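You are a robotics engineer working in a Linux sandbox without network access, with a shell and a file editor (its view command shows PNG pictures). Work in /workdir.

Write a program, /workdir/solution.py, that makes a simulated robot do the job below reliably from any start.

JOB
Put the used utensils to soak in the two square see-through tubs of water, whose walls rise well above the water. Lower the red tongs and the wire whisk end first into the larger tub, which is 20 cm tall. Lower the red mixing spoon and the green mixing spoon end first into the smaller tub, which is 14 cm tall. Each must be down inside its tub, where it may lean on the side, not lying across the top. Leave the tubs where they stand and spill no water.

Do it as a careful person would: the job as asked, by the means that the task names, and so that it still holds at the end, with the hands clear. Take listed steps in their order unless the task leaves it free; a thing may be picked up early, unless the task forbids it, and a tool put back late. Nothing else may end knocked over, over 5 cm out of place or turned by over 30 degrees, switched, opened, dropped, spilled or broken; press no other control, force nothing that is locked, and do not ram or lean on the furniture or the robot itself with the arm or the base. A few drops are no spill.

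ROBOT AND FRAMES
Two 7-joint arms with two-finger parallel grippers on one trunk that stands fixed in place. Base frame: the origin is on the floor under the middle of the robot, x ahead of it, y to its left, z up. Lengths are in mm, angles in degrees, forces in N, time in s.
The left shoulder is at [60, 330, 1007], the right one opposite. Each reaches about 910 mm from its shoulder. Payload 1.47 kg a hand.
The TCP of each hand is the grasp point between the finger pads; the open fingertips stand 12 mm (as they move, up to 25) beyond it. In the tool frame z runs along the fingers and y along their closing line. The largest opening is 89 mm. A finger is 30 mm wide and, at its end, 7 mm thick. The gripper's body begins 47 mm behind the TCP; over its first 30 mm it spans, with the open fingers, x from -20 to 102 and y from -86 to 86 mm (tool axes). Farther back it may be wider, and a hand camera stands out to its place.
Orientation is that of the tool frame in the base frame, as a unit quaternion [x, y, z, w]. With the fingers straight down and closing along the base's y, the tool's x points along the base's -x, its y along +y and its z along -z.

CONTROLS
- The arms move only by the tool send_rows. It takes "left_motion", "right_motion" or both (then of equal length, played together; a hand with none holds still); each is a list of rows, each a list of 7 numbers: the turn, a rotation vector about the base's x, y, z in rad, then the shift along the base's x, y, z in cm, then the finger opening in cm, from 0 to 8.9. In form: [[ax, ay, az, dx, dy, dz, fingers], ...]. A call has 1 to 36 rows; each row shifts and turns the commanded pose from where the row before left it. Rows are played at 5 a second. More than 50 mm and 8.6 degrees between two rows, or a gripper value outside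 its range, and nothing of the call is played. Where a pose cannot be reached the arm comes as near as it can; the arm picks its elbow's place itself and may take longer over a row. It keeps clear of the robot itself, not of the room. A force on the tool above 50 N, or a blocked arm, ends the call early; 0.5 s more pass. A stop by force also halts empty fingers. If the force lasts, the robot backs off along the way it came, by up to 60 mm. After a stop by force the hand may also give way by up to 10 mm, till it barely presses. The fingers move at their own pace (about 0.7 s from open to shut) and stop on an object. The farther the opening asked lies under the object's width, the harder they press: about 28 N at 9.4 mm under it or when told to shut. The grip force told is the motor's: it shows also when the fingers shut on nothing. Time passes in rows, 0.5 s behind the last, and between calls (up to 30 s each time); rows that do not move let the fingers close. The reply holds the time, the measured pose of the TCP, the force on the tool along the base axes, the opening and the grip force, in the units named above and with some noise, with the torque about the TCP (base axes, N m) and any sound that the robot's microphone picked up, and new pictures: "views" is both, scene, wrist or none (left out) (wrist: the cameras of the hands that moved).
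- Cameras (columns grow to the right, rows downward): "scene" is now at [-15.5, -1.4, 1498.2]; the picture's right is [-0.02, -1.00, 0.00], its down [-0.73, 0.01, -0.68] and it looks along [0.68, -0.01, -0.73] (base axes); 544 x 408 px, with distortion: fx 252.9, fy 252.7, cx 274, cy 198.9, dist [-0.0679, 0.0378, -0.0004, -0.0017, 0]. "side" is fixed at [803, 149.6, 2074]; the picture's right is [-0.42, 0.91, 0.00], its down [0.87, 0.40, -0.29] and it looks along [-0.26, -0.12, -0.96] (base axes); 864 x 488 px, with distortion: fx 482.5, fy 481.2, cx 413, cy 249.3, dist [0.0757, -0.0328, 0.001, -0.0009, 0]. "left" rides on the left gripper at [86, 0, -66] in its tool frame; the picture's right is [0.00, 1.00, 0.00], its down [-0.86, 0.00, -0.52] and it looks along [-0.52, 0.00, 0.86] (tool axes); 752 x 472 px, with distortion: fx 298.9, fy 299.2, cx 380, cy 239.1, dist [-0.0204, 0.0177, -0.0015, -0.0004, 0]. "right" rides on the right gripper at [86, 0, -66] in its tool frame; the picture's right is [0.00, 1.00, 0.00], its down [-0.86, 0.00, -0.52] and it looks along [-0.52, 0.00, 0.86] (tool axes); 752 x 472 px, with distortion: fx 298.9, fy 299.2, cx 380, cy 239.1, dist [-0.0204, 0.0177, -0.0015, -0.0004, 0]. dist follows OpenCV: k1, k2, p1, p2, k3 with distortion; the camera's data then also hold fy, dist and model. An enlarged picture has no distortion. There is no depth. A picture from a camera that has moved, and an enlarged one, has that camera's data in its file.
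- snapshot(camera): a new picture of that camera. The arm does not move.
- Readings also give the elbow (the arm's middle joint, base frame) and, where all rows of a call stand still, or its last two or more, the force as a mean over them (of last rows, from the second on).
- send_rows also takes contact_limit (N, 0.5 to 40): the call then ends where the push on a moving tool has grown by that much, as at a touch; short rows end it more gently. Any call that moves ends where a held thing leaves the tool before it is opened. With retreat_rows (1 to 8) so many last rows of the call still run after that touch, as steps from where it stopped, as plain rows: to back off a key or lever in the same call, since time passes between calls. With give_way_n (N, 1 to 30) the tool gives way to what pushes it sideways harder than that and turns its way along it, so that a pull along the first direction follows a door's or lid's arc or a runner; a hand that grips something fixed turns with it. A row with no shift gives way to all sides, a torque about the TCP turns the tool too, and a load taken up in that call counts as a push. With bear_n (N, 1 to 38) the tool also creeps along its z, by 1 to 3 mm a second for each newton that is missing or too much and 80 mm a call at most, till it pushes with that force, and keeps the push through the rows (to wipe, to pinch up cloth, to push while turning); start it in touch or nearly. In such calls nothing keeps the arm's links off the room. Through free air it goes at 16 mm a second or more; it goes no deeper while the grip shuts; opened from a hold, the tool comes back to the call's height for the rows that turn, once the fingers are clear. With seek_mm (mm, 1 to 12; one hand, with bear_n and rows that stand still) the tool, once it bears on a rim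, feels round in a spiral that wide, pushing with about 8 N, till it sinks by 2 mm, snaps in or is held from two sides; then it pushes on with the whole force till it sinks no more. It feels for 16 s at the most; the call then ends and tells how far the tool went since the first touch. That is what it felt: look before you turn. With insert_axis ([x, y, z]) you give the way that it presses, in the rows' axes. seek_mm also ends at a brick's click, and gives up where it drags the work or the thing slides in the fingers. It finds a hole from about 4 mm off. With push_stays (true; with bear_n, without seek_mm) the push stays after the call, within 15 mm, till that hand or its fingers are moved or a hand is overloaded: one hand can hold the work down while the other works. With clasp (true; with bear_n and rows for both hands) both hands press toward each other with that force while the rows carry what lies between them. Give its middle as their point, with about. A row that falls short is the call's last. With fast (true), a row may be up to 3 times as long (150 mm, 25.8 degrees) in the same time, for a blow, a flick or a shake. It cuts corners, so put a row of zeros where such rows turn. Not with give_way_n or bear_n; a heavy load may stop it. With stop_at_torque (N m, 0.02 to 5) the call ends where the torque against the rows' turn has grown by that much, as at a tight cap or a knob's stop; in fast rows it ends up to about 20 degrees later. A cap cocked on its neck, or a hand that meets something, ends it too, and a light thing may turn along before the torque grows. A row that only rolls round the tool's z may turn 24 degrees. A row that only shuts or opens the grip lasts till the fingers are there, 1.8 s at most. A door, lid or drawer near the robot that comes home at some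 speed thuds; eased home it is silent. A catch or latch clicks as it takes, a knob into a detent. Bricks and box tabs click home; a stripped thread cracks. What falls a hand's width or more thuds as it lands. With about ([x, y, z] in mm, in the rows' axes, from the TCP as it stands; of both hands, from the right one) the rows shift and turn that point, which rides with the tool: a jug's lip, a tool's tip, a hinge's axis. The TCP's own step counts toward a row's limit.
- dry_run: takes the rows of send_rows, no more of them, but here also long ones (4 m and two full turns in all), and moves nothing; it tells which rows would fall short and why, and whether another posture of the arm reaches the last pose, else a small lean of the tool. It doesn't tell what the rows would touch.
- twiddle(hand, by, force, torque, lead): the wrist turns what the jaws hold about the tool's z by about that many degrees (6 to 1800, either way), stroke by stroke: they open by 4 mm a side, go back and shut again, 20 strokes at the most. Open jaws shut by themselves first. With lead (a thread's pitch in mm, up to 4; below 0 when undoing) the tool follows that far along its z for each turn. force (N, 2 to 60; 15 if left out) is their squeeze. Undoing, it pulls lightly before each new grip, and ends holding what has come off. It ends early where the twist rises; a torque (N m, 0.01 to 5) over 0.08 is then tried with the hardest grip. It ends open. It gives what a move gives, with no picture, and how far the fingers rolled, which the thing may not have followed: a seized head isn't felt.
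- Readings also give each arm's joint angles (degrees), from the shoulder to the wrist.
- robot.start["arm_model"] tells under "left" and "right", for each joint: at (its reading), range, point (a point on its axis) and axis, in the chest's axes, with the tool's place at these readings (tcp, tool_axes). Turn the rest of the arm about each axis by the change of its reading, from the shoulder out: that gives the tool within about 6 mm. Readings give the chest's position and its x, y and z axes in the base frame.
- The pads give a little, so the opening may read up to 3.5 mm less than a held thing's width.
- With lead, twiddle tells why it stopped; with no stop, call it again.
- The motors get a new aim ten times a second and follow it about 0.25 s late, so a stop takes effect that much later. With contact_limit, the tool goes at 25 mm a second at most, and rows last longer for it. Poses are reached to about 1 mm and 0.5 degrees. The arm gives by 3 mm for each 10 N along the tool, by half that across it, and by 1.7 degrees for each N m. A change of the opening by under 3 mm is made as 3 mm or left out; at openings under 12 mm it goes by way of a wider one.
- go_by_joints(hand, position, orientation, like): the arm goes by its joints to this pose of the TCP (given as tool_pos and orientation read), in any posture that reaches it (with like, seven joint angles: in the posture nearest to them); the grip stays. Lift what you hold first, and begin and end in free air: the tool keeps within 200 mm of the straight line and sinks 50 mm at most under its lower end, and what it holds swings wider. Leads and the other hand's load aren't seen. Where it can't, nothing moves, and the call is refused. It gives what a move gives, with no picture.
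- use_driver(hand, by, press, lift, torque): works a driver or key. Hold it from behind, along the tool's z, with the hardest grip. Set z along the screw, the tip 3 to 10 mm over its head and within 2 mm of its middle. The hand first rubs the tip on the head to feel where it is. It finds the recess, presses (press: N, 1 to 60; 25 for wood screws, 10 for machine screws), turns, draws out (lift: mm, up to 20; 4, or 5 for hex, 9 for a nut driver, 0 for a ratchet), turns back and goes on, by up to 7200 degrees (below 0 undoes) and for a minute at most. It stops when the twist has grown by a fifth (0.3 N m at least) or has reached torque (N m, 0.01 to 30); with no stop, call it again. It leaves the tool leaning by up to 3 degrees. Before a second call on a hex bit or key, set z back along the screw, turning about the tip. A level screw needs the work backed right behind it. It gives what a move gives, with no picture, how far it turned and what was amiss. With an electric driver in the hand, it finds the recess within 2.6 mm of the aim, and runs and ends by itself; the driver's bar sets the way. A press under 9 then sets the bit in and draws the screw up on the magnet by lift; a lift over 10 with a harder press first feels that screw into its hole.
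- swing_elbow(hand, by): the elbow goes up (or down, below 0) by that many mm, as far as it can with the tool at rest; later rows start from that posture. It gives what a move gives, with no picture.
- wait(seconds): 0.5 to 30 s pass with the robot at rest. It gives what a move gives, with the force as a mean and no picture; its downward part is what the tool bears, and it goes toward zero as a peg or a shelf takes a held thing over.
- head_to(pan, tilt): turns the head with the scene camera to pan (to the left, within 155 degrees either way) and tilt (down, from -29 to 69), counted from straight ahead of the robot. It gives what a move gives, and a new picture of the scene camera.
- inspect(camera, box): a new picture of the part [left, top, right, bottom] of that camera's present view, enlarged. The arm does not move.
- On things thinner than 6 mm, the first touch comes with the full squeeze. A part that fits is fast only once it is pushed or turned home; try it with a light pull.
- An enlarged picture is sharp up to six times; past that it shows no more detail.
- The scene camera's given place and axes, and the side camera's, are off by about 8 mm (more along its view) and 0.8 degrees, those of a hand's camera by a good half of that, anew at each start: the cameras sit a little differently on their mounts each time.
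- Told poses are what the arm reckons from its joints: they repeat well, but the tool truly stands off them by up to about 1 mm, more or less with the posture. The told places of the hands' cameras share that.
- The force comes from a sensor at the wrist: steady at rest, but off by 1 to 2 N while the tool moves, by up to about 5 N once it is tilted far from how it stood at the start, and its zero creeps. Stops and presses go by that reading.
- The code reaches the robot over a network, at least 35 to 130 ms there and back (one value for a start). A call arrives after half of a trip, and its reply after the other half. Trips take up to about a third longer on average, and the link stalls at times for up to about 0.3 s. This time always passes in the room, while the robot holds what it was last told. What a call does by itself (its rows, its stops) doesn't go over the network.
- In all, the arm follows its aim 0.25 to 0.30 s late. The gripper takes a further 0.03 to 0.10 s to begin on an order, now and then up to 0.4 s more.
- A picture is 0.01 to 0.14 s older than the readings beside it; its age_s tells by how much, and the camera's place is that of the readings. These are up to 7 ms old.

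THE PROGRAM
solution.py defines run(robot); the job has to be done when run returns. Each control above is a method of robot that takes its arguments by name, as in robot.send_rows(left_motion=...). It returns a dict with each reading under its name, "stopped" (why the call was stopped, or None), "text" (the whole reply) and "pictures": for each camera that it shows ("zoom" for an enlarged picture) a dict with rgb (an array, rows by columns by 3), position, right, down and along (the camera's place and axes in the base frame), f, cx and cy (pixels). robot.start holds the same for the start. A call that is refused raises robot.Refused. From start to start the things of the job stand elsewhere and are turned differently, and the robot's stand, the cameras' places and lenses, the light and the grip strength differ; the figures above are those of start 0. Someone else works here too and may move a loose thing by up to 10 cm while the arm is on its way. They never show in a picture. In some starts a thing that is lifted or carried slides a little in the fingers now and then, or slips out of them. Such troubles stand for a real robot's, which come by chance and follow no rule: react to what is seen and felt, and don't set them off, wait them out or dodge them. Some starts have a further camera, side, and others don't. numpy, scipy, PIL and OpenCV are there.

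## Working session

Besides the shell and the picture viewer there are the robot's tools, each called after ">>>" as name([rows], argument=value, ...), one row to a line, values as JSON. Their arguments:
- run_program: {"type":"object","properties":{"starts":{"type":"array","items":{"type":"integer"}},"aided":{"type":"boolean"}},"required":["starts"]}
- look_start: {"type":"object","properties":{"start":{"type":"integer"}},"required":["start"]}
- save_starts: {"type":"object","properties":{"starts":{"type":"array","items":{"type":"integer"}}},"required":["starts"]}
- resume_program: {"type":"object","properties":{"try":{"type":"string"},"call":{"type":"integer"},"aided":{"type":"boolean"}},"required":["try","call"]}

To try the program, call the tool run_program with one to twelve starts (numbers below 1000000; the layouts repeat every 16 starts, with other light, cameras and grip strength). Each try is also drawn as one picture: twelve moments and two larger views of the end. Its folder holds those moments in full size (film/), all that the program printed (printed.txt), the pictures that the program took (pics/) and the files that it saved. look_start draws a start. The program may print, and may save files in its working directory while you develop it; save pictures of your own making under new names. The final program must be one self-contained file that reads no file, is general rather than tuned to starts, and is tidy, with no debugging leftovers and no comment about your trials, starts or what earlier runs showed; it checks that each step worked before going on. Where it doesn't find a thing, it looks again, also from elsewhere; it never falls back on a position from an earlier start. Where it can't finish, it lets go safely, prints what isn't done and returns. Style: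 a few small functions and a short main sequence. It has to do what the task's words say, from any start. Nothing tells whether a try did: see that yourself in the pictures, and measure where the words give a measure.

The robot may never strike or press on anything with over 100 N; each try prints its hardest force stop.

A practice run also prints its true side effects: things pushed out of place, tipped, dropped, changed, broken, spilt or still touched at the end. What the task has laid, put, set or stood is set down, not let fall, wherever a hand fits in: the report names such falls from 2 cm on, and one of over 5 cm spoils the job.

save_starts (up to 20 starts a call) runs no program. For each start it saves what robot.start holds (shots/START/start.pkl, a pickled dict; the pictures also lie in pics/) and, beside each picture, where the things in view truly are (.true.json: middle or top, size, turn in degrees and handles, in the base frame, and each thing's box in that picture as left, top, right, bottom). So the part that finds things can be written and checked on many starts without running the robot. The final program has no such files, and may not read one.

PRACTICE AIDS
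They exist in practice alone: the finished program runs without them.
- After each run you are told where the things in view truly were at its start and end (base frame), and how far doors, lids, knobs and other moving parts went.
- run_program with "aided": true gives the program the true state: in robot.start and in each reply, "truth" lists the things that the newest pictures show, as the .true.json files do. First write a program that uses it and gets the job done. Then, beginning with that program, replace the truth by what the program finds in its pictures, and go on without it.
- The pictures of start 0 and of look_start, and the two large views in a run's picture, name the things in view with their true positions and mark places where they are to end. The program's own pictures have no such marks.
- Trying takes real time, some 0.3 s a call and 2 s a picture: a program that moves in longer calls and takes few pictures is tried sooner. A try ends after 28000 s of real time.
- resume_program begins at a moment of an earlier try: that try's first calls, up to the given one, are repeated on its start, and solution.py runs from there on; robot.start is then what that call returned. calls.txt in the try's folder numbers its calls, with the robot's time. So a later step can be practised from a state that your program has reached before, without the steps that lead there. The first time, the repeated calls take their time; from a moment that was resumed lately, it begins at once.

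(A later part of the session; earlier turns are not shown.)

```bash
cd /workdir && wc -l src/* && cat src/a_geo.py src/b_vis.py
```

```text
  152 src/a_geo.py
  255 src/b_vis.py
  140 src/c_arm.py
  239 src/d_plan.py
  109 src/e_move.py
  272 src/f_job.py
 1167 total
"""Stand four utensils, working end down, in two tubs of water.

Poses are 4x4 matrices in the base frame, lengths are in mm. A utensil's frame lies under the
end of its handle with x toward the working end; a tub's frame lies under its middle.
"""
from collections import namedtuple
from contextlib import suppress
from functools import cache
from itertools import product

import cv2
import numpy as np
from scipy.optimize import least_squares, minimize
from scipy.spatial import ConvexHull, cKDTree
from scipy.spatial.transform import Rotation

RANDOM = np.random.default_rng(0)


class Trouble(Exception):
    """A step did not work."""


# ---------------------------------------------------------------- geometry

def pose(at=(0, 0, 0), axes=np.eye(3)):
    """Poses from places and rotation matrices, singly or in arrays."""
    at, axes = np.asarray(at, float), np.asarray(axes, float)
    out = np.zeros(np.broadcast_shapes(at.shape[:-1], axes.shape[:-2]) + (4, 4))
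    out[..., :3, :3], out[..., :3, 3], out[..., 3, 3] = axes, at, 1
    return out


def columns(*values):
    return np.stack(np.broadcast_arrays(*values), -1)


def shift(x=0, y=0, z=0):
    return pose(columns(x, y, z))


def spin(vectors):
    """Poses turned by rotation vectors."""
    matrices = Rotation.from_rotvec(np.reshape(vectors, (-1, 3))).as_matrix()
    return pose(axes=matrices.reshape(np.shape(vectors) + (3,)))


def turn(axis, degrees):
    """Poses turned about the axis 'x', 'y' or 'z'."""
    return spin(np.radians(degrees)[..., None] * np.eye(3)["xyz".index(axis)])


def twist(start, end):
    """The rotation vectors that turn the start poses into the end poses."""
    return Rotation.from_matrix(end[..., :3, :3] @ start[..., :3, :3].swapaxes(-1, -2)).as_rotvec()


def blend(start, end, count):
    """Paths (paths, count, 4, 4) of even steps from the start poses to the end poses."""
    part = np.linspace(0, 1, count + 1)[1:, None]
    path = spin(part * twist(start, end)[:, None]) @ start[..., None, :, :]
    path[..., :3, 3] = start[..., None, :3, 3] + part * (end - start)[:, None, :3, 3]
    return path


def carry(frame, points):
    """Points (..., n, 3) given in a frame (..., 4, 4), in the frame's parent."""
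    return points @ frame[..., :3, :3].swapaxes(-1, -2) + frame[..., None, :3, 3]


def placed(frame, balls):
    """Balls (x, y, z, radius) given in a frame, in the frame's parent."""
    centres = carry(frame, balls[..., :3])
    return np.concatenate([centres, np.broadcast_to(balls[..., 3:], centres.shape[:-1] + (1,))], -1)


def bottom(balls):
    return (balls[..., 2] - balls[..., 3]).min(-1)


def norm(vectors):
    return np.linalg.norm(vectors, axis=-1)


def unit(vectors):
    return vectors / norm(vectors)[..., None]


def grid(*values):
    """All combinations of the values, one array for each list given."""
    return [axis.ravel() for axis in np.meshgrid(*values, indexing="ij")]


def chain(*nodes, step=12):
    """Balls strung along a line through the nodes."""
    nodes = np.array(nodes, float)
    run = np.r_[0, np.cumsum(norm(np.diff(nodes[:, :3], axis=0)))]
    places = np.linspace(0, run[-1], int(run[-1] / step) + 2)
    return np.stack([np.interp(places, run, column) for column in nodes.T], 1)


def square_distance(xy, half, corner=30):
    """Signed distance from the outline of a square with round corners."""
    over = np.abs(xy) - np.asarray(half - corner)[..., None]
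    return norm(over.clip(0)) + over.max(-1).clip(None, 0) - corner


# ---------------------------------------------------------------- the things

# weight is in N; balance is measured from the handle's end, and so is grip: where the hold may
# begin, where it ends for soaking, and where for sliding. roll is the hand's lean to the side.
Utensil = namedtuple("Utensil", "tub cue length weight balance grip roll strokes")
# foot, rim and water are half widths; level is the water's depth.
Tub = namedtuple("Tub", "height foot rim water level")

TONGS = [[(7, 0, 22, 7), (18, 0, 22, 8)],
         [(38, -8, 15, 3.5), (275, -33, 15, 3.5)], [(38, 8, 15, 3.5), (275, 33, 15, 3.5)]]
WHISK = [[(11, 0, 12, 11.5), (116, 0, 19, 8.5)], [(130, 0, 20, 6), (240, 0, 28, 31), (266, 0, 29, 27)]]
SPOON = [[(9, 0, 4, 11.5), (130, 0, 14, 6.5), (184, 0, 11, 5.5)],
         [(198, 0, 11, 16), (220, 0, 11, 26), (243, 0, 11, 17)]]
UTENSILS = {"tongs": Utensil("large tub", "red", 278, 1.5, 140, (48, 80, 180), 13, TONGS),
            "whisk": Utensil("large tub", "wire", 293, 1.3, 195, (38, 70, 115), 14, WHISK),
            "red spoon": Utensil("small tub", "red", 260, 0.9, 125, (60, 100, 175), 7, SPOON),
            "green spoon": Utensil("small tub", "green", 260, 0.9, 125, (60, 100, 175), 7, SPOON)}
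TUBS = {"large tub": Tub(200, 76, 85, 77.5, 55), "small tub": Tub(140, 66, 75, 70.5, 45)}


def balls_of(name, step=12):
    return np.vstack([chain(*stroke, step=step) for stroke in UTENSILS[name].strokes])


def section(name, along):
    """How far a utensil's parts lie aside, how high, and their radius, so far from the handle's end."""
    balls = np.abs(balls_of(name))
    lengths, *measures = balls[balls[:, 0].argsort()].T
    return [np.interp(along, lengths, measure) for measure in measures]


def spine(name, along):
    """Frames on a utensil's centre line, so far from the handle's end."""
    return shift(along, 0, section(name, along)[1])


def middle_of(name, frame):
    return (frame if name in TUBS else frame @ shift(UTENSILS[name].length / 2))[:3, 3]


def head_of(name):
    """The frame in the middle of a utensil's working end."""
    return spine(name, UTENSILS[name].length - 25)


# ---------------------------------------------------------------- seeing

CELL = 4
AREA = np.stack(np.meshgrid(np.arange(200, 1150, CELL), np.arange(-800, 1000, CELL), 0, indexing="ij"), -1)[:, :, 0]


def project(picture, points):
    """Pixel coordinates of points in the base frame."""
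    seen = (points - picture["position"]) @ np.array([picture[k] for k in ("right", "down", "along")]).T
    x, y = np.moveaxis((seen[..., :2] / seen[..., 2:].clip(1)).clip(-3, 3), -1, 0)
    k1, k2, p1, p2, _ = picture.get("dist", np.zeros(5))
    r2 = x * x + y * y
    radial = 1 + k1 * r2 + k2 * r2 * r2
    u = x * radial + 2 * p1 * x * y + p2 * (r2 + 2 * x * x)
    v = y * radial + 2 * p2 * x * y + p1 * (r2 + 2 * y * y)
    return u * picture["f"] + picture["cx"], v * picture.get("fy", picture["f"]) + picture["cy"]


def pixels_per_mm(picture, points):
    return picture["f"] / ((points - picture["position"]) @ picture["along"]).clip(20)


def sample(image, picture, points):
    """An image's values where a picture shows the points; 0 outside it."""
    u, v = (c.reshape(-1, c.shape[-1]).astype(np.float32) for c in project(picture, points))
    return cv2.remap(image, u, v, cv2.INTER_LINEAR).reshape(points.shape[:-1])


def blur(image, sigma):
    return cv2.GaussianBlur(image, (0, 0), sigma)


def spread(image, size):
    return cv2.dilate(image, cv2.getStructuringElement(cv2.MORPH_ELLIPSE, (size, size)))


def ramp(value, low, high):
    return np.clip((value - low) / (high - low), 0, 1)


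def over_usual(image):
    """An image less its usual value, taken from its middle."""
    rows, cols = image.shape
    return image - np.median(image[rows // 6:rows * 3 // 5, cols // 4:cols * 3 // 4])


def tints(picture):
    """How much redder, greener and bluer than usual each pixel is."""
    r, g, b = np.moveaxis(np.log(blur(picture["rgb"].astype(np.float32), 0.7) + 8), -1, 0)
    return np.array([over_usual(tint) for tint in (r - np.maximum(g, b), g - np.maximum(r, b), (g + b) / 2 - r)])


def shades(picture):
    return np.log(picture["rgb"].mean(2, np.float32) + 15)


def wires(image, plain):
    """Where the plain parts of an image are dense with fine lines, from 0 to 1."""
    fine = over_usual(blur(np.abs(blur(image, 0.7) - blur(image, 2)), 1))
    return -spread(-spread(ramp(fine, 0.01, 0.035) * plain, 11), 13)


def cues(picture):
    """Maps up to 1 of what the fingers leave in view, and of what looks red, green, like wire and like water."""
    if "cues" not in picture:
        seen = np.ones(picture["rgb"].shape[:2], np.float32)
        for *centre, radius in picture.get("fingers", ()):
            u, v = project(picture, np.array(centre))
            cv2.circle(seen, (int(u), int(v)), int((radius + 6) * pixels_per_mm(picture, np.array(centre))), 0, -1)
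        red, green, blue = tints(picture)
        red, green = ramp(red, 0.45, 0.9), ramp(green, 0.25, 0.55)
        plain = seen * (1 - spread(np.maximum(red, green), 7))
        glare = spread(ramp(picture["rgb"].max(2).astype(np.float32), 225, 245), 7)
        picture["cues"] = {"seen": seen, "red": red * seen, "green": green * seen, "wire": wires(shades(picture), plain),
                           "water": (blur(blue, 1) / 0.07).clip(-1, 1) * plain * (1 - glare)}
    return picture["cues"]


def layers(pictures, cue, points):
    return np.array([sample(cues(picture)[cue], picture, points) for picture in pictures])


def overlay(pictures, cue, points):
    """A cue at points, averaged over the pictures that show them."""
    return layers(pictures, cue, points).sum(0) / layers(pictures, "seen", points).sum(0).clip(1)


def table_height(pictures):
    """The height of the table, from where the pictures agree on the coloured things that lie on it."""
    def agreement(height):
        views = sum(layers(pictures, cue, AREA + (0, 0, height + 11)) for cue in ("red", "green"))
        return (views.sum(0) ** 2).sum() / ((views ** 2).sum() + 1)

    rough = max(range(650, 1050, 12), key=agreement)
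    return max(range(rough - 12, rough + 13), key=agreement)


@cache
def template(name, band):
    """Points on and around a thing, with weights that average to 1 on it and count against it around it."""
    xy = columns(*grid(np.arange(-119, 340, 2), np.arange(-119, 120, 2)))
    if name in TUBS:
        gap, height = square_distance(xy, TUBS[name].water, 26), np.full(len(xy), TUBS[name].level)
    else:
        balls = balls_of(name, step=3)
        gaps = norm(xy[:, None] - balls[:, :2]) - balls[:, 3]
        gap, height = gaps.min(1), balls[gaps.argmin(1), 2]
    margin, band, against = (4, 20, 2) if name == "whisk" else (1, band, 1)
    inside, around = (gap < 0) & (gap > -20), (gap > margin) & (gap < margin + band)
    weights = inside / inside.sum() - against * around / around.sum()
    return np.c_[xy, height][weights != 0], weights[weights != 0]


def search(name, view, allowed):
    """The best (x, y, yaw) for a thing in a map of the area, with its middle in the allowed cells."""
    points, weights = template(name, 26 if name in TUBS else 14)
    middle, reach = np.r_[points[:, :2].mean(0), 0], 208 // CELL
    best = (-np.inf,)
    for yaw in range(0, 90 if name in TUBS else 360, 4):
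        cells = np.rint(carry(turn("z", yaw), points - middle)[:, :2] / CELL).astype(int) + reach
        kernel = np.zeros((2 * reach + 1,) * 2, np.float32)
        np.add.at(kernel, tuple(cells.T), weights)
        scores = cv2.filter2D(view, -1, kernel, borderType=cv2.BORDER_CONSTANT) - 2 * ~allowed
        origin = AREA.reshape(-1, 3)[scores.argmax()] - carry(turn("z", yaw), middle[None])[0]
        best = max(best, (scores.max(), *origin[:2], yaw))
    return best[1:]


def polish(score, steps):
    """The values near zero where the score is highest, and that score."""
    simplex = np.vstack([np.zeros(len(steps)), np.diag(steps)])
    fit = minimize(lambda values: -score(values), simplex[0], method="Nelder-Mead",
                   options={"initial_simplex": simplex, "xatol": 0.1, "fatol": 1e-4})
    return fit.x, -fit.fun


def cue_of(name):
    return "water" if name in TUBS else UTENSILS[name].cue


def refine(name, pictures, start):
    """The best pose for a thing near a pose, how well it matches, and how much of it is in view, up to 1."""
    points, weights = template(name, 8)

    def frame(values):
        return start @ shift(*values[:2]) @ turn("z", values[2])

    values, score = polish(lambda v: overlay(pictures, cue_of(name), carry(frame(v), points)) @ weights, [4, 4, 2])
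    shown = overlay(pictures, "seen", carry(frame(values), points)) @ weights.clip(0)
    return frame(values), score / max(shown, 0.3), shown


def locate(name, pictures, world, allowed):
    """As refine, for a thing anywhere in the allowed cells; other known things are left out of account."""
    level = AREA + (0, 0, world.table + (TUBS[name].level if name in TUBS else head_of(name)[2, 3]))
    free = world.room(columns(*np.moveaxis(level, -1, 0), 0), [name, "clutter", "left", "right"]) > 10
    x, y, yaw = search(name, overlay(pictures, cue_of(name), level) * (free | (name in TUBS)), allowed)
    return refine(name, pictures, shift(x, y, world.table) @ turn("z", yaw))


def camera_of(picture):
    return pose(picture["position"], columns(picture["right"], picture["down"], picture["along"]))


def taken_from(picture, camera):
    return picture | dict(zip(("right", "down", "along", "position"), camera[:3].T))


def remounted(picture, error):
    """A picture whose camera's place is corrected by a pose."""
    return taken_from(picture, camera_of(picture) @ error)


def calibrate(pictures, world):
    """The errors of the hands' cameras, and the table's height, with which the pictures agree best."""
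    sightings = {name: [] for name in world.poses}
    for name, picture in product(world.poses, pictures):
        frame, score, shown = refine(name, [picture], world.poses[name])
        if score > 0.4 and shown > 0.97:
            marks = carry(frame, spine(name, np.array([50, 220]))[:, :3, 3])
            sightings[name].append((picture, carry(np.linalg.inv(camera_of(picture)), marks), marks[:, 2:]))

    def errors(values):
        return dict(zip(("left", "right"), (pose(2.5 * v[:3]) @ spin(0.005 * v[3:]) for v in values[1:].reshape(2, 6))))

    def misses(values):
        out, mounts = [values], errors(values)
        for seen in filter(None, sightings.values()):
            marks = []
            for picture, rays, heights in seen:
                camera = camera_of(picture) @ mounts[picture["side"]]
                rays = rays @ camera[:3, :3].T
                marks.append(camera[:3, 3] + rays * (heights + 40 * values[0] - camera[2, 3]) / rays[:, 2:])
            out.append((marks - np.mean(marks, 0)).ravel() / 2.5)
        return np.concatenate(out)

    values = least_squares(misses, np.zeros(13), loss="soft_l1").x
    return errors(values), world.table + 40 * values[0]


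def near(place, radius):
    """The cells of the area within a radius of a place."""
    return norm(AREA[..., :2] - place[:2]) < radius


def well_seen(pictures, world):
    """The cells of the area that two pictures or more show, and that are not far out of reach."""
    return (layers(pictures, "seen", AREA + (0, 0, world.table)).sum(0) > 1.5) & (AREA[..., 0] < 920)


def clutter(pictures, world):
    """Balls that cover whatever else stands on the table: places over it where the pictures all show edges."""
    points = AREA + (0, 0, world.table + 45)
    solid = (overlay(pictures, "wire", points) > 0.75) & (layers(pictures, "seen", points).sum(0) > 0.5)
    solid = spread(-spread(-solid.astype(np.float32), 4), 4)[::2, ::2] > 0
    balls = columns(*points[::2, ::2][solid].T, 8) - (0, 0, 25, 0)
    front = min(frame[0, 3] for frame in world.poses.values())
    balls = balls[(world.room(balls, ["clutter"]) > 20) & ((balls[:, 0] > front) | (np.abs(balls[:, 1]) > 700))]
    return np.vstack([balls + (0, 0, lift, 0) for lift in (-10, 5, 20, 35, 50)])



def halved(picture):
    rgb = cv2.resize(picture["rgb"], None, fx=0.5, fy=0.5, interpolation=cv2.INTER_AREA)
    return picture | {"rgb": rgb} | {key: picture[key] / 2 for key in ("f", "fy", "cx", "cy")}


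def change(picture, before):
    """A picture whose cues show only what is new since an earlier picture of the same view."""
    now, then = tints(picture), tints(before).clip(0)
    plain = 1 - spread(ramp(np.maximum(now, then)[0], 0.45, 0.9), 7)
    return picture | {"cues": {"red": ramp(now[0] - then[0], 0.15, 0.45), "green": ramp(now[1] - then[1], 0.1, 0.3),
                               "wire": wires(shades(picture) - shades(before), plain)}}


def matches(name, picture, strings, counted=1):
    """How well a picture shows a utensil along each string of balls, allowing for its camera's error."""
    centres, radii = strings[..., :3], strings[..., 3:].clip(6)
    image = blur(cues(picture)[cue_of(name)], 3 * pixels_per_mm(picture, centres.mean((0, 1))))
    side = unit(np.cross(centres.mean(1) - picture["position"], centres[:, -1] - centres[:, 0]))[:, None]

    def match(error):
        inside, outside = (sum(sample(image, picture, centres + side * (error + way * reach)) for way in (-1, 1))
                           for reach in (radii / 2, radii + 12))
        return (((inside - outside) / 2 - 0.15) * counted).mean(1) - (error / 70) ** 2

    return np.max([match(error) for error in range(-16, 17, 4)], 0)


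def likeness(picture, before, points):
    """How alike the edges are where two pictures of the same view show the points, from -1 to 1."""
    edges = [sample(np.tanh((blur(grey, 1.5) - blur(grey, 4)) / 0.03), picture, points)
             for grey in (shades(picture), shades(before))]
    return edges[0] @ edges[1] / (norm(edges[0]) * norm(edges[1]) + 1e-6)
```

```bash
cd /workdir && cat src/c_arm.py src/d_plan.py
```

```text
# ---------------------------------------------------------------- the robot's shape and the room

JOINT_LOW = np.radians([-110, -65, -75, 30, -160, -50, -170])
JOINT_HIGH = np.radians([110, 95, 75, 152, 160, 142, 170])
PARKED = np.radians([-56, 6, 0, 90, 80, 127, -104])
CAMERA = shift(86, 0, -66) @ turn("y", -31.2) @ turn("z", 90)
OPEN = 89
FINGER_BALLS = 12


def fingertips(opening):
    """The outer corners of the fingertips in the tool frame; they swing forward as they close."""
    beyond = np.sqrt(55 ** 2 - (opening / 2 - 9) ** 2) - 30
    return np.stack([columns(x, side * (opening / 2 + 7), beyond) for x in (-15, 15) for side in (-1, 1)], -2)


def hand_balls(opening):
    """Balls that cover the hand in its tool frame, those of the fingers first."""
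    tip, half = fingertips(opening)[..., 0, 2], opening / 2
    fingers = [(x, side * (half + r - 2), tip - back, r)
               for side in (-1, 1) for x in (-9, 9) for back, r in ((6, 6), (22, 8), (42, 10))]
    knuckles = [(0, side * y, z, 20) for side in (-1, 1)
                for y, z in ((half + 18, tip - 64), (38 + 0.33 * opening, -72), (48, -92))]
    body = [(0, y, z, r) for y in (-18, 18) for z, r in ((-70, 24), (-95, 38), (-130, 42))]
    camera = [(86, y, -66, 22) for y in (-12, 12)] + [(70, 0, -95, 16), (52, 0, -120, 16)]
    balls = fingers + knuckles + body + camera + [(0, 0, -175, 52)]
    return np.stack(np.broadcast_arrays(*[columns(*ball) for ball in balls]), -2)


class Kinematics:
    """Forward and inverse kinematics of one arm, for many postures at once."""

    def __init__(self, start, side):
        model = start["arm_model"][side]
        chest = pose(start["chest position"], np.transpose(start["chest axes"]))
        self.zero = np.radians(model["at"])
        self.axes = unit(np.array(model["axis"]) @ chest[:3, :3].T)
        self.points = carry(chest, np.array(model["point"]))
        tool_axes = Rotation.from_matrix(np.transpose(model["tool_axes"])).as_matrix()
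        self.tool = chest @ pose(model["tcp"], tool_axes)

    def bearing(self, places):
        """The directions from the shoulder to places, in radians about the vertical."""
        away = places - self.points[0]
        return np.arctan2(away[..., 1], away[..., 0])

    def forward(self, joints):
        """Tool poses, and a point on each joint's axis and its direction."""
        frame, points, axes = np.tile(np.eye(4), (len(joints), 1, 1)), [], []
        for point, axis, angle in zip(self.points, self.axes, (joints - self.zero).T):
            points.append(frame[:, :3, :3] @ point + frame[:, :3, 3])
            axes.append(frame[:, :3, :3] @ axis)
            swing = Rotation.from_rotvec(angle[:, None] * axis).as_matrix()
            frame = frame @ pose(point - swing @ point, swing)
        return frame @ self.tool, np.stack(points, 1), np.stack(axes, 1)

    def nearer(self, joints, goals, ease):
        """One step of the joints toward tool poses, eased away from their ends; and the miss before it."""
        tool, points, axes = self.forward(joints)
        miss = np.c_[(goals - tool)[:, :3, 3] / 300, twist(tool, goals)][..., None]
        jacobian = np.dstack([np.cross(axes, tool[:, None, :3, 3] - points) / 300, axes]).swapaxes(1, 2)
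        away = -ease * (0.25 * off_middle(joints) ** 9 + 0.05 * joints * np.eye(7)[2])[..., None]
        square = jacobian @ jacobian.swapaxes(1, 2) + 1e-3 * np.eye(6)
        step = (jacobian.swapaxes(1, 2) @ np.linalg.solve(square, miss - jacobian @ away) + away)[..., 0]
        return joints + step / (np.abs(step).max(1, keepdims=True) / 0.4).clip(1), norm(miss[..., 0])

    def inverse(self, goals, joints=None):
        """Postures for tool poses, near the given ones or else easy ones, and whether they reach."""
        if joints is None:
            joints = np.tile(np.radians([0, 5, 0, 80, 0, 70, 0]), (len(goals), 1))
            joints[:, 0] = self.bearing(goals[:, :3, 3] - 150 * goals[:, :3, 2]) * self.axes[0, 2]
            for count in range(34):
                joints, _ = self.nearer(joints, goals, ease=1)
                roll = (joints[:, 6] + np.pi) % (2 * np.pi) - np.pi
                joints = joints.clip(JOINT_LOW, JOINT_HIGH)
                joints[:, 6] = roll if count < 20 else joints[:, 6]
        for _ in range(7):
            joints, miss = self.nearer(joints, goals, ease=0)
            joints = joints.clip(JOINT_LOW, JOINT_HIGH)
        return joints, miss < 0.004

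    def links(self, joints):
        """Tool poses, and balls that cover the upper arm, the forearm and the wrist."""
        tool, points, axes = self.forward(joints)
        shoulder, elbow, wrist = points[:, 1], points[:, 3], points[:, 4]
        heel = wrist + axes[:, 4] * ((elbow - wrist) * axes[:, 4]).sum(1, keepdims=True)
        centres = [(shoulder + elbow) / 2, elbow, *np.linspace(heel, wrist, 6),
                   tool[:, :3, 3] - 225 * tool[:, :3, 2]]
        radii = np.broadcast_to(np.c_[[90, 100, 90, 80, 65, 62, 65, 72, 55]], (len(joints), 9, 1))
        return tool, np.dstack([np.stack(centres, 1), radii])


def off_middle(joints):
    """How far joints are from the middle of their range, from -1 to 1."""
    return (2 * joints - JOINT_HIGH - JOINT_LOW) / (JOINT_HIGH - JOINT_LOW)


class World:
    """What is known of the table and the things on it."""

    def __init__(self):
        self.table, self.table_doubt, self.poses = 970, 30, {}
        self.borne, self.doubted = [], set()
        self.solids = {"mast": chain((-20, 0, 750, 80), (-20, 0, 1560, 90), step=60)}

    def set_table(self, height):
        self.poses = {name: shift(z=height - self.table) @ frame for name, frame in self.poses.items()}
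        self.table = height

    def found(self, name, frame):
        """Note a thing that rests on the table; the table reaches at least as far as such things."""
        self.poses[name] = frame
        feet = columns(*grid((-55, 55), (-55, 55), (0,))) if name in TUBS else columns([50, 210], 0, 0)
        self.borne.extend(carry(frame, feet)[:, :2])

    def overhang(self, frames):
        """How far a utensil at these poses lies beyond the part of the table that is known."""
        edges, feet = ConvexHull(self.borne).equations, carry(frames, columns([70, 200], 0, 0))
        return (feet[..., :2] @ edges[:, :2].T + edges[:, 2]).max((-2, -1))

    def room(self, balls, but=()):
        """The free room around each ball, with some things left out; the table does not count."""
        solids = {name: placed(frame, balls_of(name) + (0, 0, 0, 4))
                  for name, frame in self.poses.items() if name in UTENSILS} | self.solids
        others = np.vstack([solid for name, solid in solids.items() if name not in but])
        reach, nearest = cKDTree(others[:, :3]).query(balls[..., :3], k=2)
        room = (reach - others[nearest, 3]).min(-1)
        for name in TUBS.keys() & self.poses.keys():
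            tub, local = TUBS[name], carry(np.linalg.inv(self.poses[name]), balls[..., :3])
            half = np.interp(local[..., 2], (0, tub.height), (tub.foot, tub.rim))
            wall = square_distance(local[..., :2], half - 2)
            room = np.minimum(room, np.hypot(wall, (local[..., 2] - tub.height).clip(0)) - 2)
        return room - balls[..., 3]

    def hand_room(self, tools, opening, but):
        """The least free room around the hand at each tool pose; the fingers may touch the table."""
        balls = placed(tools, hand_balls(opening))
        return np.minimum(self.room(balls, but).min(-1), bottom(balls[..., FINGER_BALLS:, :]) - self.table)


# ---------------------------------------------------------------- planning

HOVER, OVER_RIM = 120, 35
# hold is the tool's pose in the utensil's frame; joints is the posture over it; path is the utensil's.
Plan = namedtuple("Plan", "cost name to_tub arm opening hold joints path")
NO_PLAN = Plan(np.inf, *[None] * 7)


def cramped(room, wish, least):
    """A cost for having less room than wished for; endless under the least that will do."""
    return np.where(room < least, np.inf, ((wish - room).clip(0) / (wish - least)) ** 2)


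def draw(costs, count):
    """Indices drawn at random, the cheap ones most often."""
    if not np.isfinite(costs).any():
        raise Trouble("there is no way to do it")
    odds = np.exp(costs.min() - costs)
    return RANDOM.choice(len(costs), count, p=odds / odds.sum())


def sweep(arm, joints, paths, opening, name):
    """Follow paths of tool poses from postures: the last postures, and the costs of the worst steps."""
    joints, worst = np.broadcast_to(joints, (len(paths), 7)).copy(), np.zeros(len(paths))
    for tools in paths.swapaxes(0, 1):
        live = np.isfinite(worst)
        if live.any():
            moved, reached = arm.inverse(tools[live], joints[live])
            cost = (off_middle(moved) ** 12).sum(1) + (np.abs(moved - joints[live]).max(1) / 0.7) ** 4
            cost += cramped(arm.rooms(moved, np.broadcast_to(opening, len(paths))[live], name), 28, 9)
            joints[live], worst[live] = moved, np.where(reached, np.maximum(worst[live], cost), np.inf)
    return joints, worst


def rises(tools, heights):
    """Paths upward from tool poses, in the plane between the fingers."""
    up = unit(np.eye(3)[2] - tools[..., :3, 1] * tools[..., 2:3, 1])
    return pose(columns(heights) * up[..., None, :]) @ tools[..., None, :, :]


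def grasps(name, places, tilts, rolls=(-1, 0, 1)):
    """Holds that pinch a utensil just over the table, the openings for them, and their costs."""
    utensil = UTENSILS[name]
    along, tilt, roll, flip = grid(places, tilts, rolls, (0, 180))
    holds = spine(name, along) @ turn("x", roll * utensil.roll) @ turn("y", 180 - tilt) @ turn("z", flip)
    lowest = carry(holds, np.vstack([fingertips(22), fingertips(44)]))[..., 2].min(1)
    costs = np.where(tilt < 0, tilt / 12, (tilt - 15) / 45) ** 2 + roll ** 2
    costs += (utensil.weight * (along - utensil.balance) / 200) ** 2
    aside, _, radius = section(name, along)
    return holds @ shift(z=(1 - lowest) / holds[:, 2, 2]), 2 * (aside + radius) + 30, costs


def picks(arm, name, tools, openings):
    """Postures at grasping tool poses and over them, and the costs of picking there."""
    low, reached = arm.inverse(tools)
    high, costs = sweep(arm, low, rises(tools, np.linspace(0, HOVER, 4)), openings, name)
    return low, high, np.where(reached, costs, np.inf)


def leanings(name, inset, rolls):
    """Poses in its tub's frame of a utensil that stands on the floor and passes so far from the rim."""
    tub = TUBS[UTENSILS[name].tub]
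    x, y, side, roll = grid(*[np.linspace(-1, 1, 7) * (tub.foot - inset - 6)] * 2,
                            np.radians(np.arange(0, 360, 15)), rolls)
    way = columns(np.cos(side), np.sin(side), 0)
    rim = way * (tub.rim - inset) / np.abs(way).max(1, keepdims=True) ** 0.75
    down = unit(columns(x, y, 25 - tub.height) - rim)
    across = unit(np.cross(down, way))
    outward = ((down * way).sum(1) < -0.15) & (np.abs(np.cross(down, way)[:, 2]) < 0.25)
    frames = pose(columns(x, y, 0), columns(down, across, np.cross(down, across)))
    frames = (frames @ turn("x", roll) @ np.linalg.inv(head_of(name)))[outward]
    return shift(z=4 - bottom(placed(frames, balls_of(name)))) @ frames


def stands(world, name):
    return world.poses[UTENSILS[name].tub] @ leanings(name, 28, np.arange(0, 360, 15))


def stand_costs(world, name, frames):
    """The costs of the room on the way down to these poses; in the large tub, keep to one wall."""
    heights = np.linspace(0, TUBS[UTENSILS[name].tub].height, 6)
    balls = placed(shift(z=heights) @ frames[:, None], balls_of(name, 18))
    costs = cramped(world.room(balls, UTENSILS).min((1, 2)), 22, 7)
    costs += cramped(world.room(balls, [name]).min((1, 2)), 12, -10)
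    return costs + (UTENSILS[name].tub == "large tub") * (norm(frames[:, :2, 0]) / 0.35) ** 2


def release_costs(arm, name, frames, holds, openings):
    """The costs of letting go at these poses: the hand's room, its reach, and the twist on the grip."""
    tools, utensil = frames @ holds, UTENSILS[name]
    lever = (frames @ spine(name, utensil.balance) - tools)[:, :3, 3]
    torque = utensil.weight * np.cross(lever, tools[:, :3, 1])[:, 2]
    wrist = norm(tools[:, :3, 3] - 240 * tools[:, :3, 2] - arm.points[1])
    costs = cramped(arm.world.hand_room(tools, openings, [name, arm.side]), 28, 10) + (torque / 70) ** 4
    return costs + cramped(np.minimum(wrist - 300, 720 - wrist), 60, 0) + cramped(-tools[:, 2, 2], 0.3, 0)


def over_rim(name, frames):
    return shift(z=TUBS[UTENSILS[name].tub].height + OVER_RIM) @ frames


def retreats(tools):
    """Tool paths back from a utensil that was let go, and upward."""
    back = tools @ shift(z=-70)
    return np.stack([tools @ shift(z=-35), back, shift(z=60) @ back], -3)


def lowerings(name, tools):
    """Tool paths from over the rim down to these poses, and away again."""
    over = over_rim(name, tools)
    return np.concatenate([over[:, None], blend(over, tools, 4), retreats(tools)], 1)


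def raisings(arm, name, frames):
    """Paths of a utensil: tipped up about its working end, lifted, and carried to over these poses.

    The whisk would swing in the fingers, so the table bears its head until it is upright.
    """
    world, head, count = arm.world, head_of(name), len(frames)
    start, end = world.poses[name] @ head, over_rim(name, frames) @ head
    first = shift(z=RANDOM.choice([0] if name == "whisk" else [20, 20, 120, 220], count)) @ start
    swing = arm.bearing(start[:3, 3]) - arm.bearing(end[:, :3, 3])
    swing = np.degrees(swing) * RANDOM.uniform(0, 1.5, count) + RANDOM.normal(0, 25, count)
    rising = blend(first, pose(first[:, :3, 3], (turn("z", swing) @ end)[:, :3, :3]), 10)
    sunk = world.table - bottom(placed(rising @ np.linalg.inv(head), balls_of(name)))
    rising = shift(z=sunk.clip(0) + np.linspace(1, 10, 10)) @ rising
    high = shift(z=RANDOM.choice([0, 0, 50, 100], count)) @ end
    lifted = shift(z=high[:, 2, 3] - rising[:, -1, 2, 3]) @ rising[:, -1]
    legs = [blend(start, first, 3), rising, blend(rising[:, -1], lifted, 3), blend(lifted, high, 6), end[:, None]]
    return np.concatenate(legs, 1) @ np.linalg.inv(head)


def load_costs(world, name, paths):
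    """The costs of the room that a carried utensil has along its paths."""
    room = world.room(placed(paths, balls_of(name, 20)), [name]).min(2)
    at_first = world.room(placed(world.poses[name], balls_of(name, 20)), [name]).min()
    return cramped(room, 30, min(8, at_first - 3)).mean(1) * 2


def plan_soak(arm, name):
    """The cheapest way found for an arm to take a utensil from the table to over its tub."""
    world = arm.world
    holds, openings, costs = grasps(name, np.linspace(*UTENSILS[name].grip[:2], 5), np.arange(-15, 46, 5))
    low, high, pick_costs = picks(arm, name, world.poses[name] @ holds, openings)
    hold = draw((costs + pick_costs) / 2, 9000)
    frames = RANDOM.permutation(stands(world, name))[:2500]
    in_tub = stand_costs(world, name, frames)
    stand = draw(in_tub / 2, len(hold))
    costs = (costs + pick_costs)[hold] + in_tub[stand]
    costs += release_costs(arm, name, frames[stand], holds[hold], openings[hold])
    tried = np.unique(draw(costs / 2, 1500))
    tools = frames[stand[tried]] @ holds[hold[tried]]
    reached = arm.inverse(tools)[1] & arm.inverse(over_rim(name, tools))[1]
    tried = tried[draw(np.where(reached, costs[tried] / 2, np.inf), 700)]
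    hold, frames, costs = hold[tried], frames[stand[tried]], costs[tried]
    paths = raisings(arm, name, frames)
    tools = np.concatenate([paths @ holds[hold, None], lowerings(name, frames @ holds[hold])], 1)
    costs += load_costs(world, name, paths) + sweep(arm, low[hold], tools, openings[hold], name)[1]
    best = costs.argmin()
    hold = hold[best]
    return Plan(costs[best], name, True, arm, openings[hold], holds[hold], high[hold], paths[best])


def plan_lowering(plan, hold, shunned):
    """The pose in its tub for a utensil that hangs over it, with its head away from shunned poses."""
    arm, name, head = plan.arm, plan.name, head_of(plan.name)
    frames = stands(arm.world, name)
    costs = (norm(twist(arm.at, frames @ hold)) / 0.6) ** 2
    for frame in shunned:
        costs += cramped(norm(((frames - frame) @ head)[:, :2, 3]), 50, 15)
    tried = costs.argsort()[:2000]
    frames, costs = frames[tried], costs[tried]
    costs += stand_costs(arm.world, name, frames) + release_costs(arm, name, frames, hold, plan.opening)
    tried = costs.argsort()[:300]
    frames, costs = frames[tried], costs[tried]
    tools = np.concatenate([blend(arm.at, over_rim(name, frames @ hold), 3), lowerings(name, frames @ hold)], 1)
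    costs += sweep(arm, arm.joints, tools, plan.opening, name)[1]
    if not np.isfinite(costs.min()):
        raise Trouble("there is no way down into the tub")
    return frames[costs.argmin()]


def spots(arm, name, count=1500):
    """Poses on the table near a utensil, and the costs of its lying there."""
    world, middle = arm.world, shift(UTENSILS[name].length / 2)
    x, y, yaw = RANDOM.normal(0, (110, 110, 70), (count, 3)).T
    frames = world.poses[name] @ middle @ shift(x, y) @ turn("z", yaw) @ np.linalg.inv(middle)
    costs = cramped(-world.overhang(frames), 20, -10) + np.hypot(x, y) / 300 + np.abs(yaw) / 200
    costs += cramped(world.room(placed(frames, balls_of(name)), [name]).min(1), 60, 15)
    frames, costs = frames[np.isfinite(costs)], costs[np.isfinite(costs)]
    holds, openings, _ = grasps(name, UTENSILS[name].grip[:1], (25,), (0,))
    ease = [picks(arm, name, frames @ hold, openings[0] + 30)[2].clip(0, 3) for hold in holds]
    return frames, costs + np.min(ease, 0) + np.mean(ease, 0) / 3


def plan_slide(arm, name):
    """A way to move a utensil over the table to where it is easier to take; the cost includes that."""
    world, start, utensil = arm.world, arm.world.poses[name], UTENSILS[name]
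    holds, openings, costs = grasps(name, np.linspace(*utensil.grip[::2], 12), np.arange(-60, 46, 7.5))
    low, high, pick_costs = picks(arm, name, start @ holds, openings)
    ends, end_costs = spots(arm, name)
    hold, end = draw(costs + pick_costs, 500), draw(end_costs, 500)
    balanced = utensil.weight * np.abs(holds[hold, 0, 3] - utensil.balance) < 50
    lift = shift(z=np.where(balanced, RANDOM.choice([6, 80], len(hold)), 6))
    grip = shift(holds[hold, 0, 3])
    across = blend(lift @ start @ grip, lift @ ends[end] @ grip, 10) @ np.linalg.inv(grip)[:, None]
    paths = np.concatenate([(lift @ start)[:, None], across, ends[end, None]], 1)
    tools = np.concatenate([paths @ holds[hold, None], rises(ends[end] @ holds[hold], (40, 80))], 1)
    costs = (costs + pick_costs)[hold] + load_costs(world, name, paths)
    costs += sweep(arm, low[hold], tools, openings[hold], name)[1]
    costs += cramped(-world.overhang(paths).max(1), 0, min(-30, -10 - world.overhang(start)))
    plans = [NO_PLAN]
    for i in (costs + end_costs[end]).argsort()[:3]:
        world.poses[name] = ends[end[i]]
        cost = costs[i] / 3 + min(best_plan(plan_soak, [arm], name).cost, 10 + end_costs[end[i]])
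        plans.append(Plan(cost, name, False, arm, openings[hold[i]], holds[hold[i]], high[hold[i]], paths[i]))
    world.poses[name] = start
    return min(plans, key=lambda plan: plan.cost)


def best_plan(planner, arms, name):
    plans = [NO_PLAN]
    for arm in arms:
        with suppress(Trouble):
            plans.append(planner(arm, name))
    return min(plans, key=lambda plan: plan.cost)


def choose_plan(arms, names, easy):
    """The first plan that is easy enough for one of these utensils, or else the cheapest."""
    plans = []
    for name in names:
        for planner in (plan_soak, plan_slide):
            plans.append(best_plan(planner, arms, name))
            if plans[-1].cost < easy:
                return plans[-1]
    return plans[draw(100 * np.array([plan.cost for plan in plans]), 1)[0]]
```

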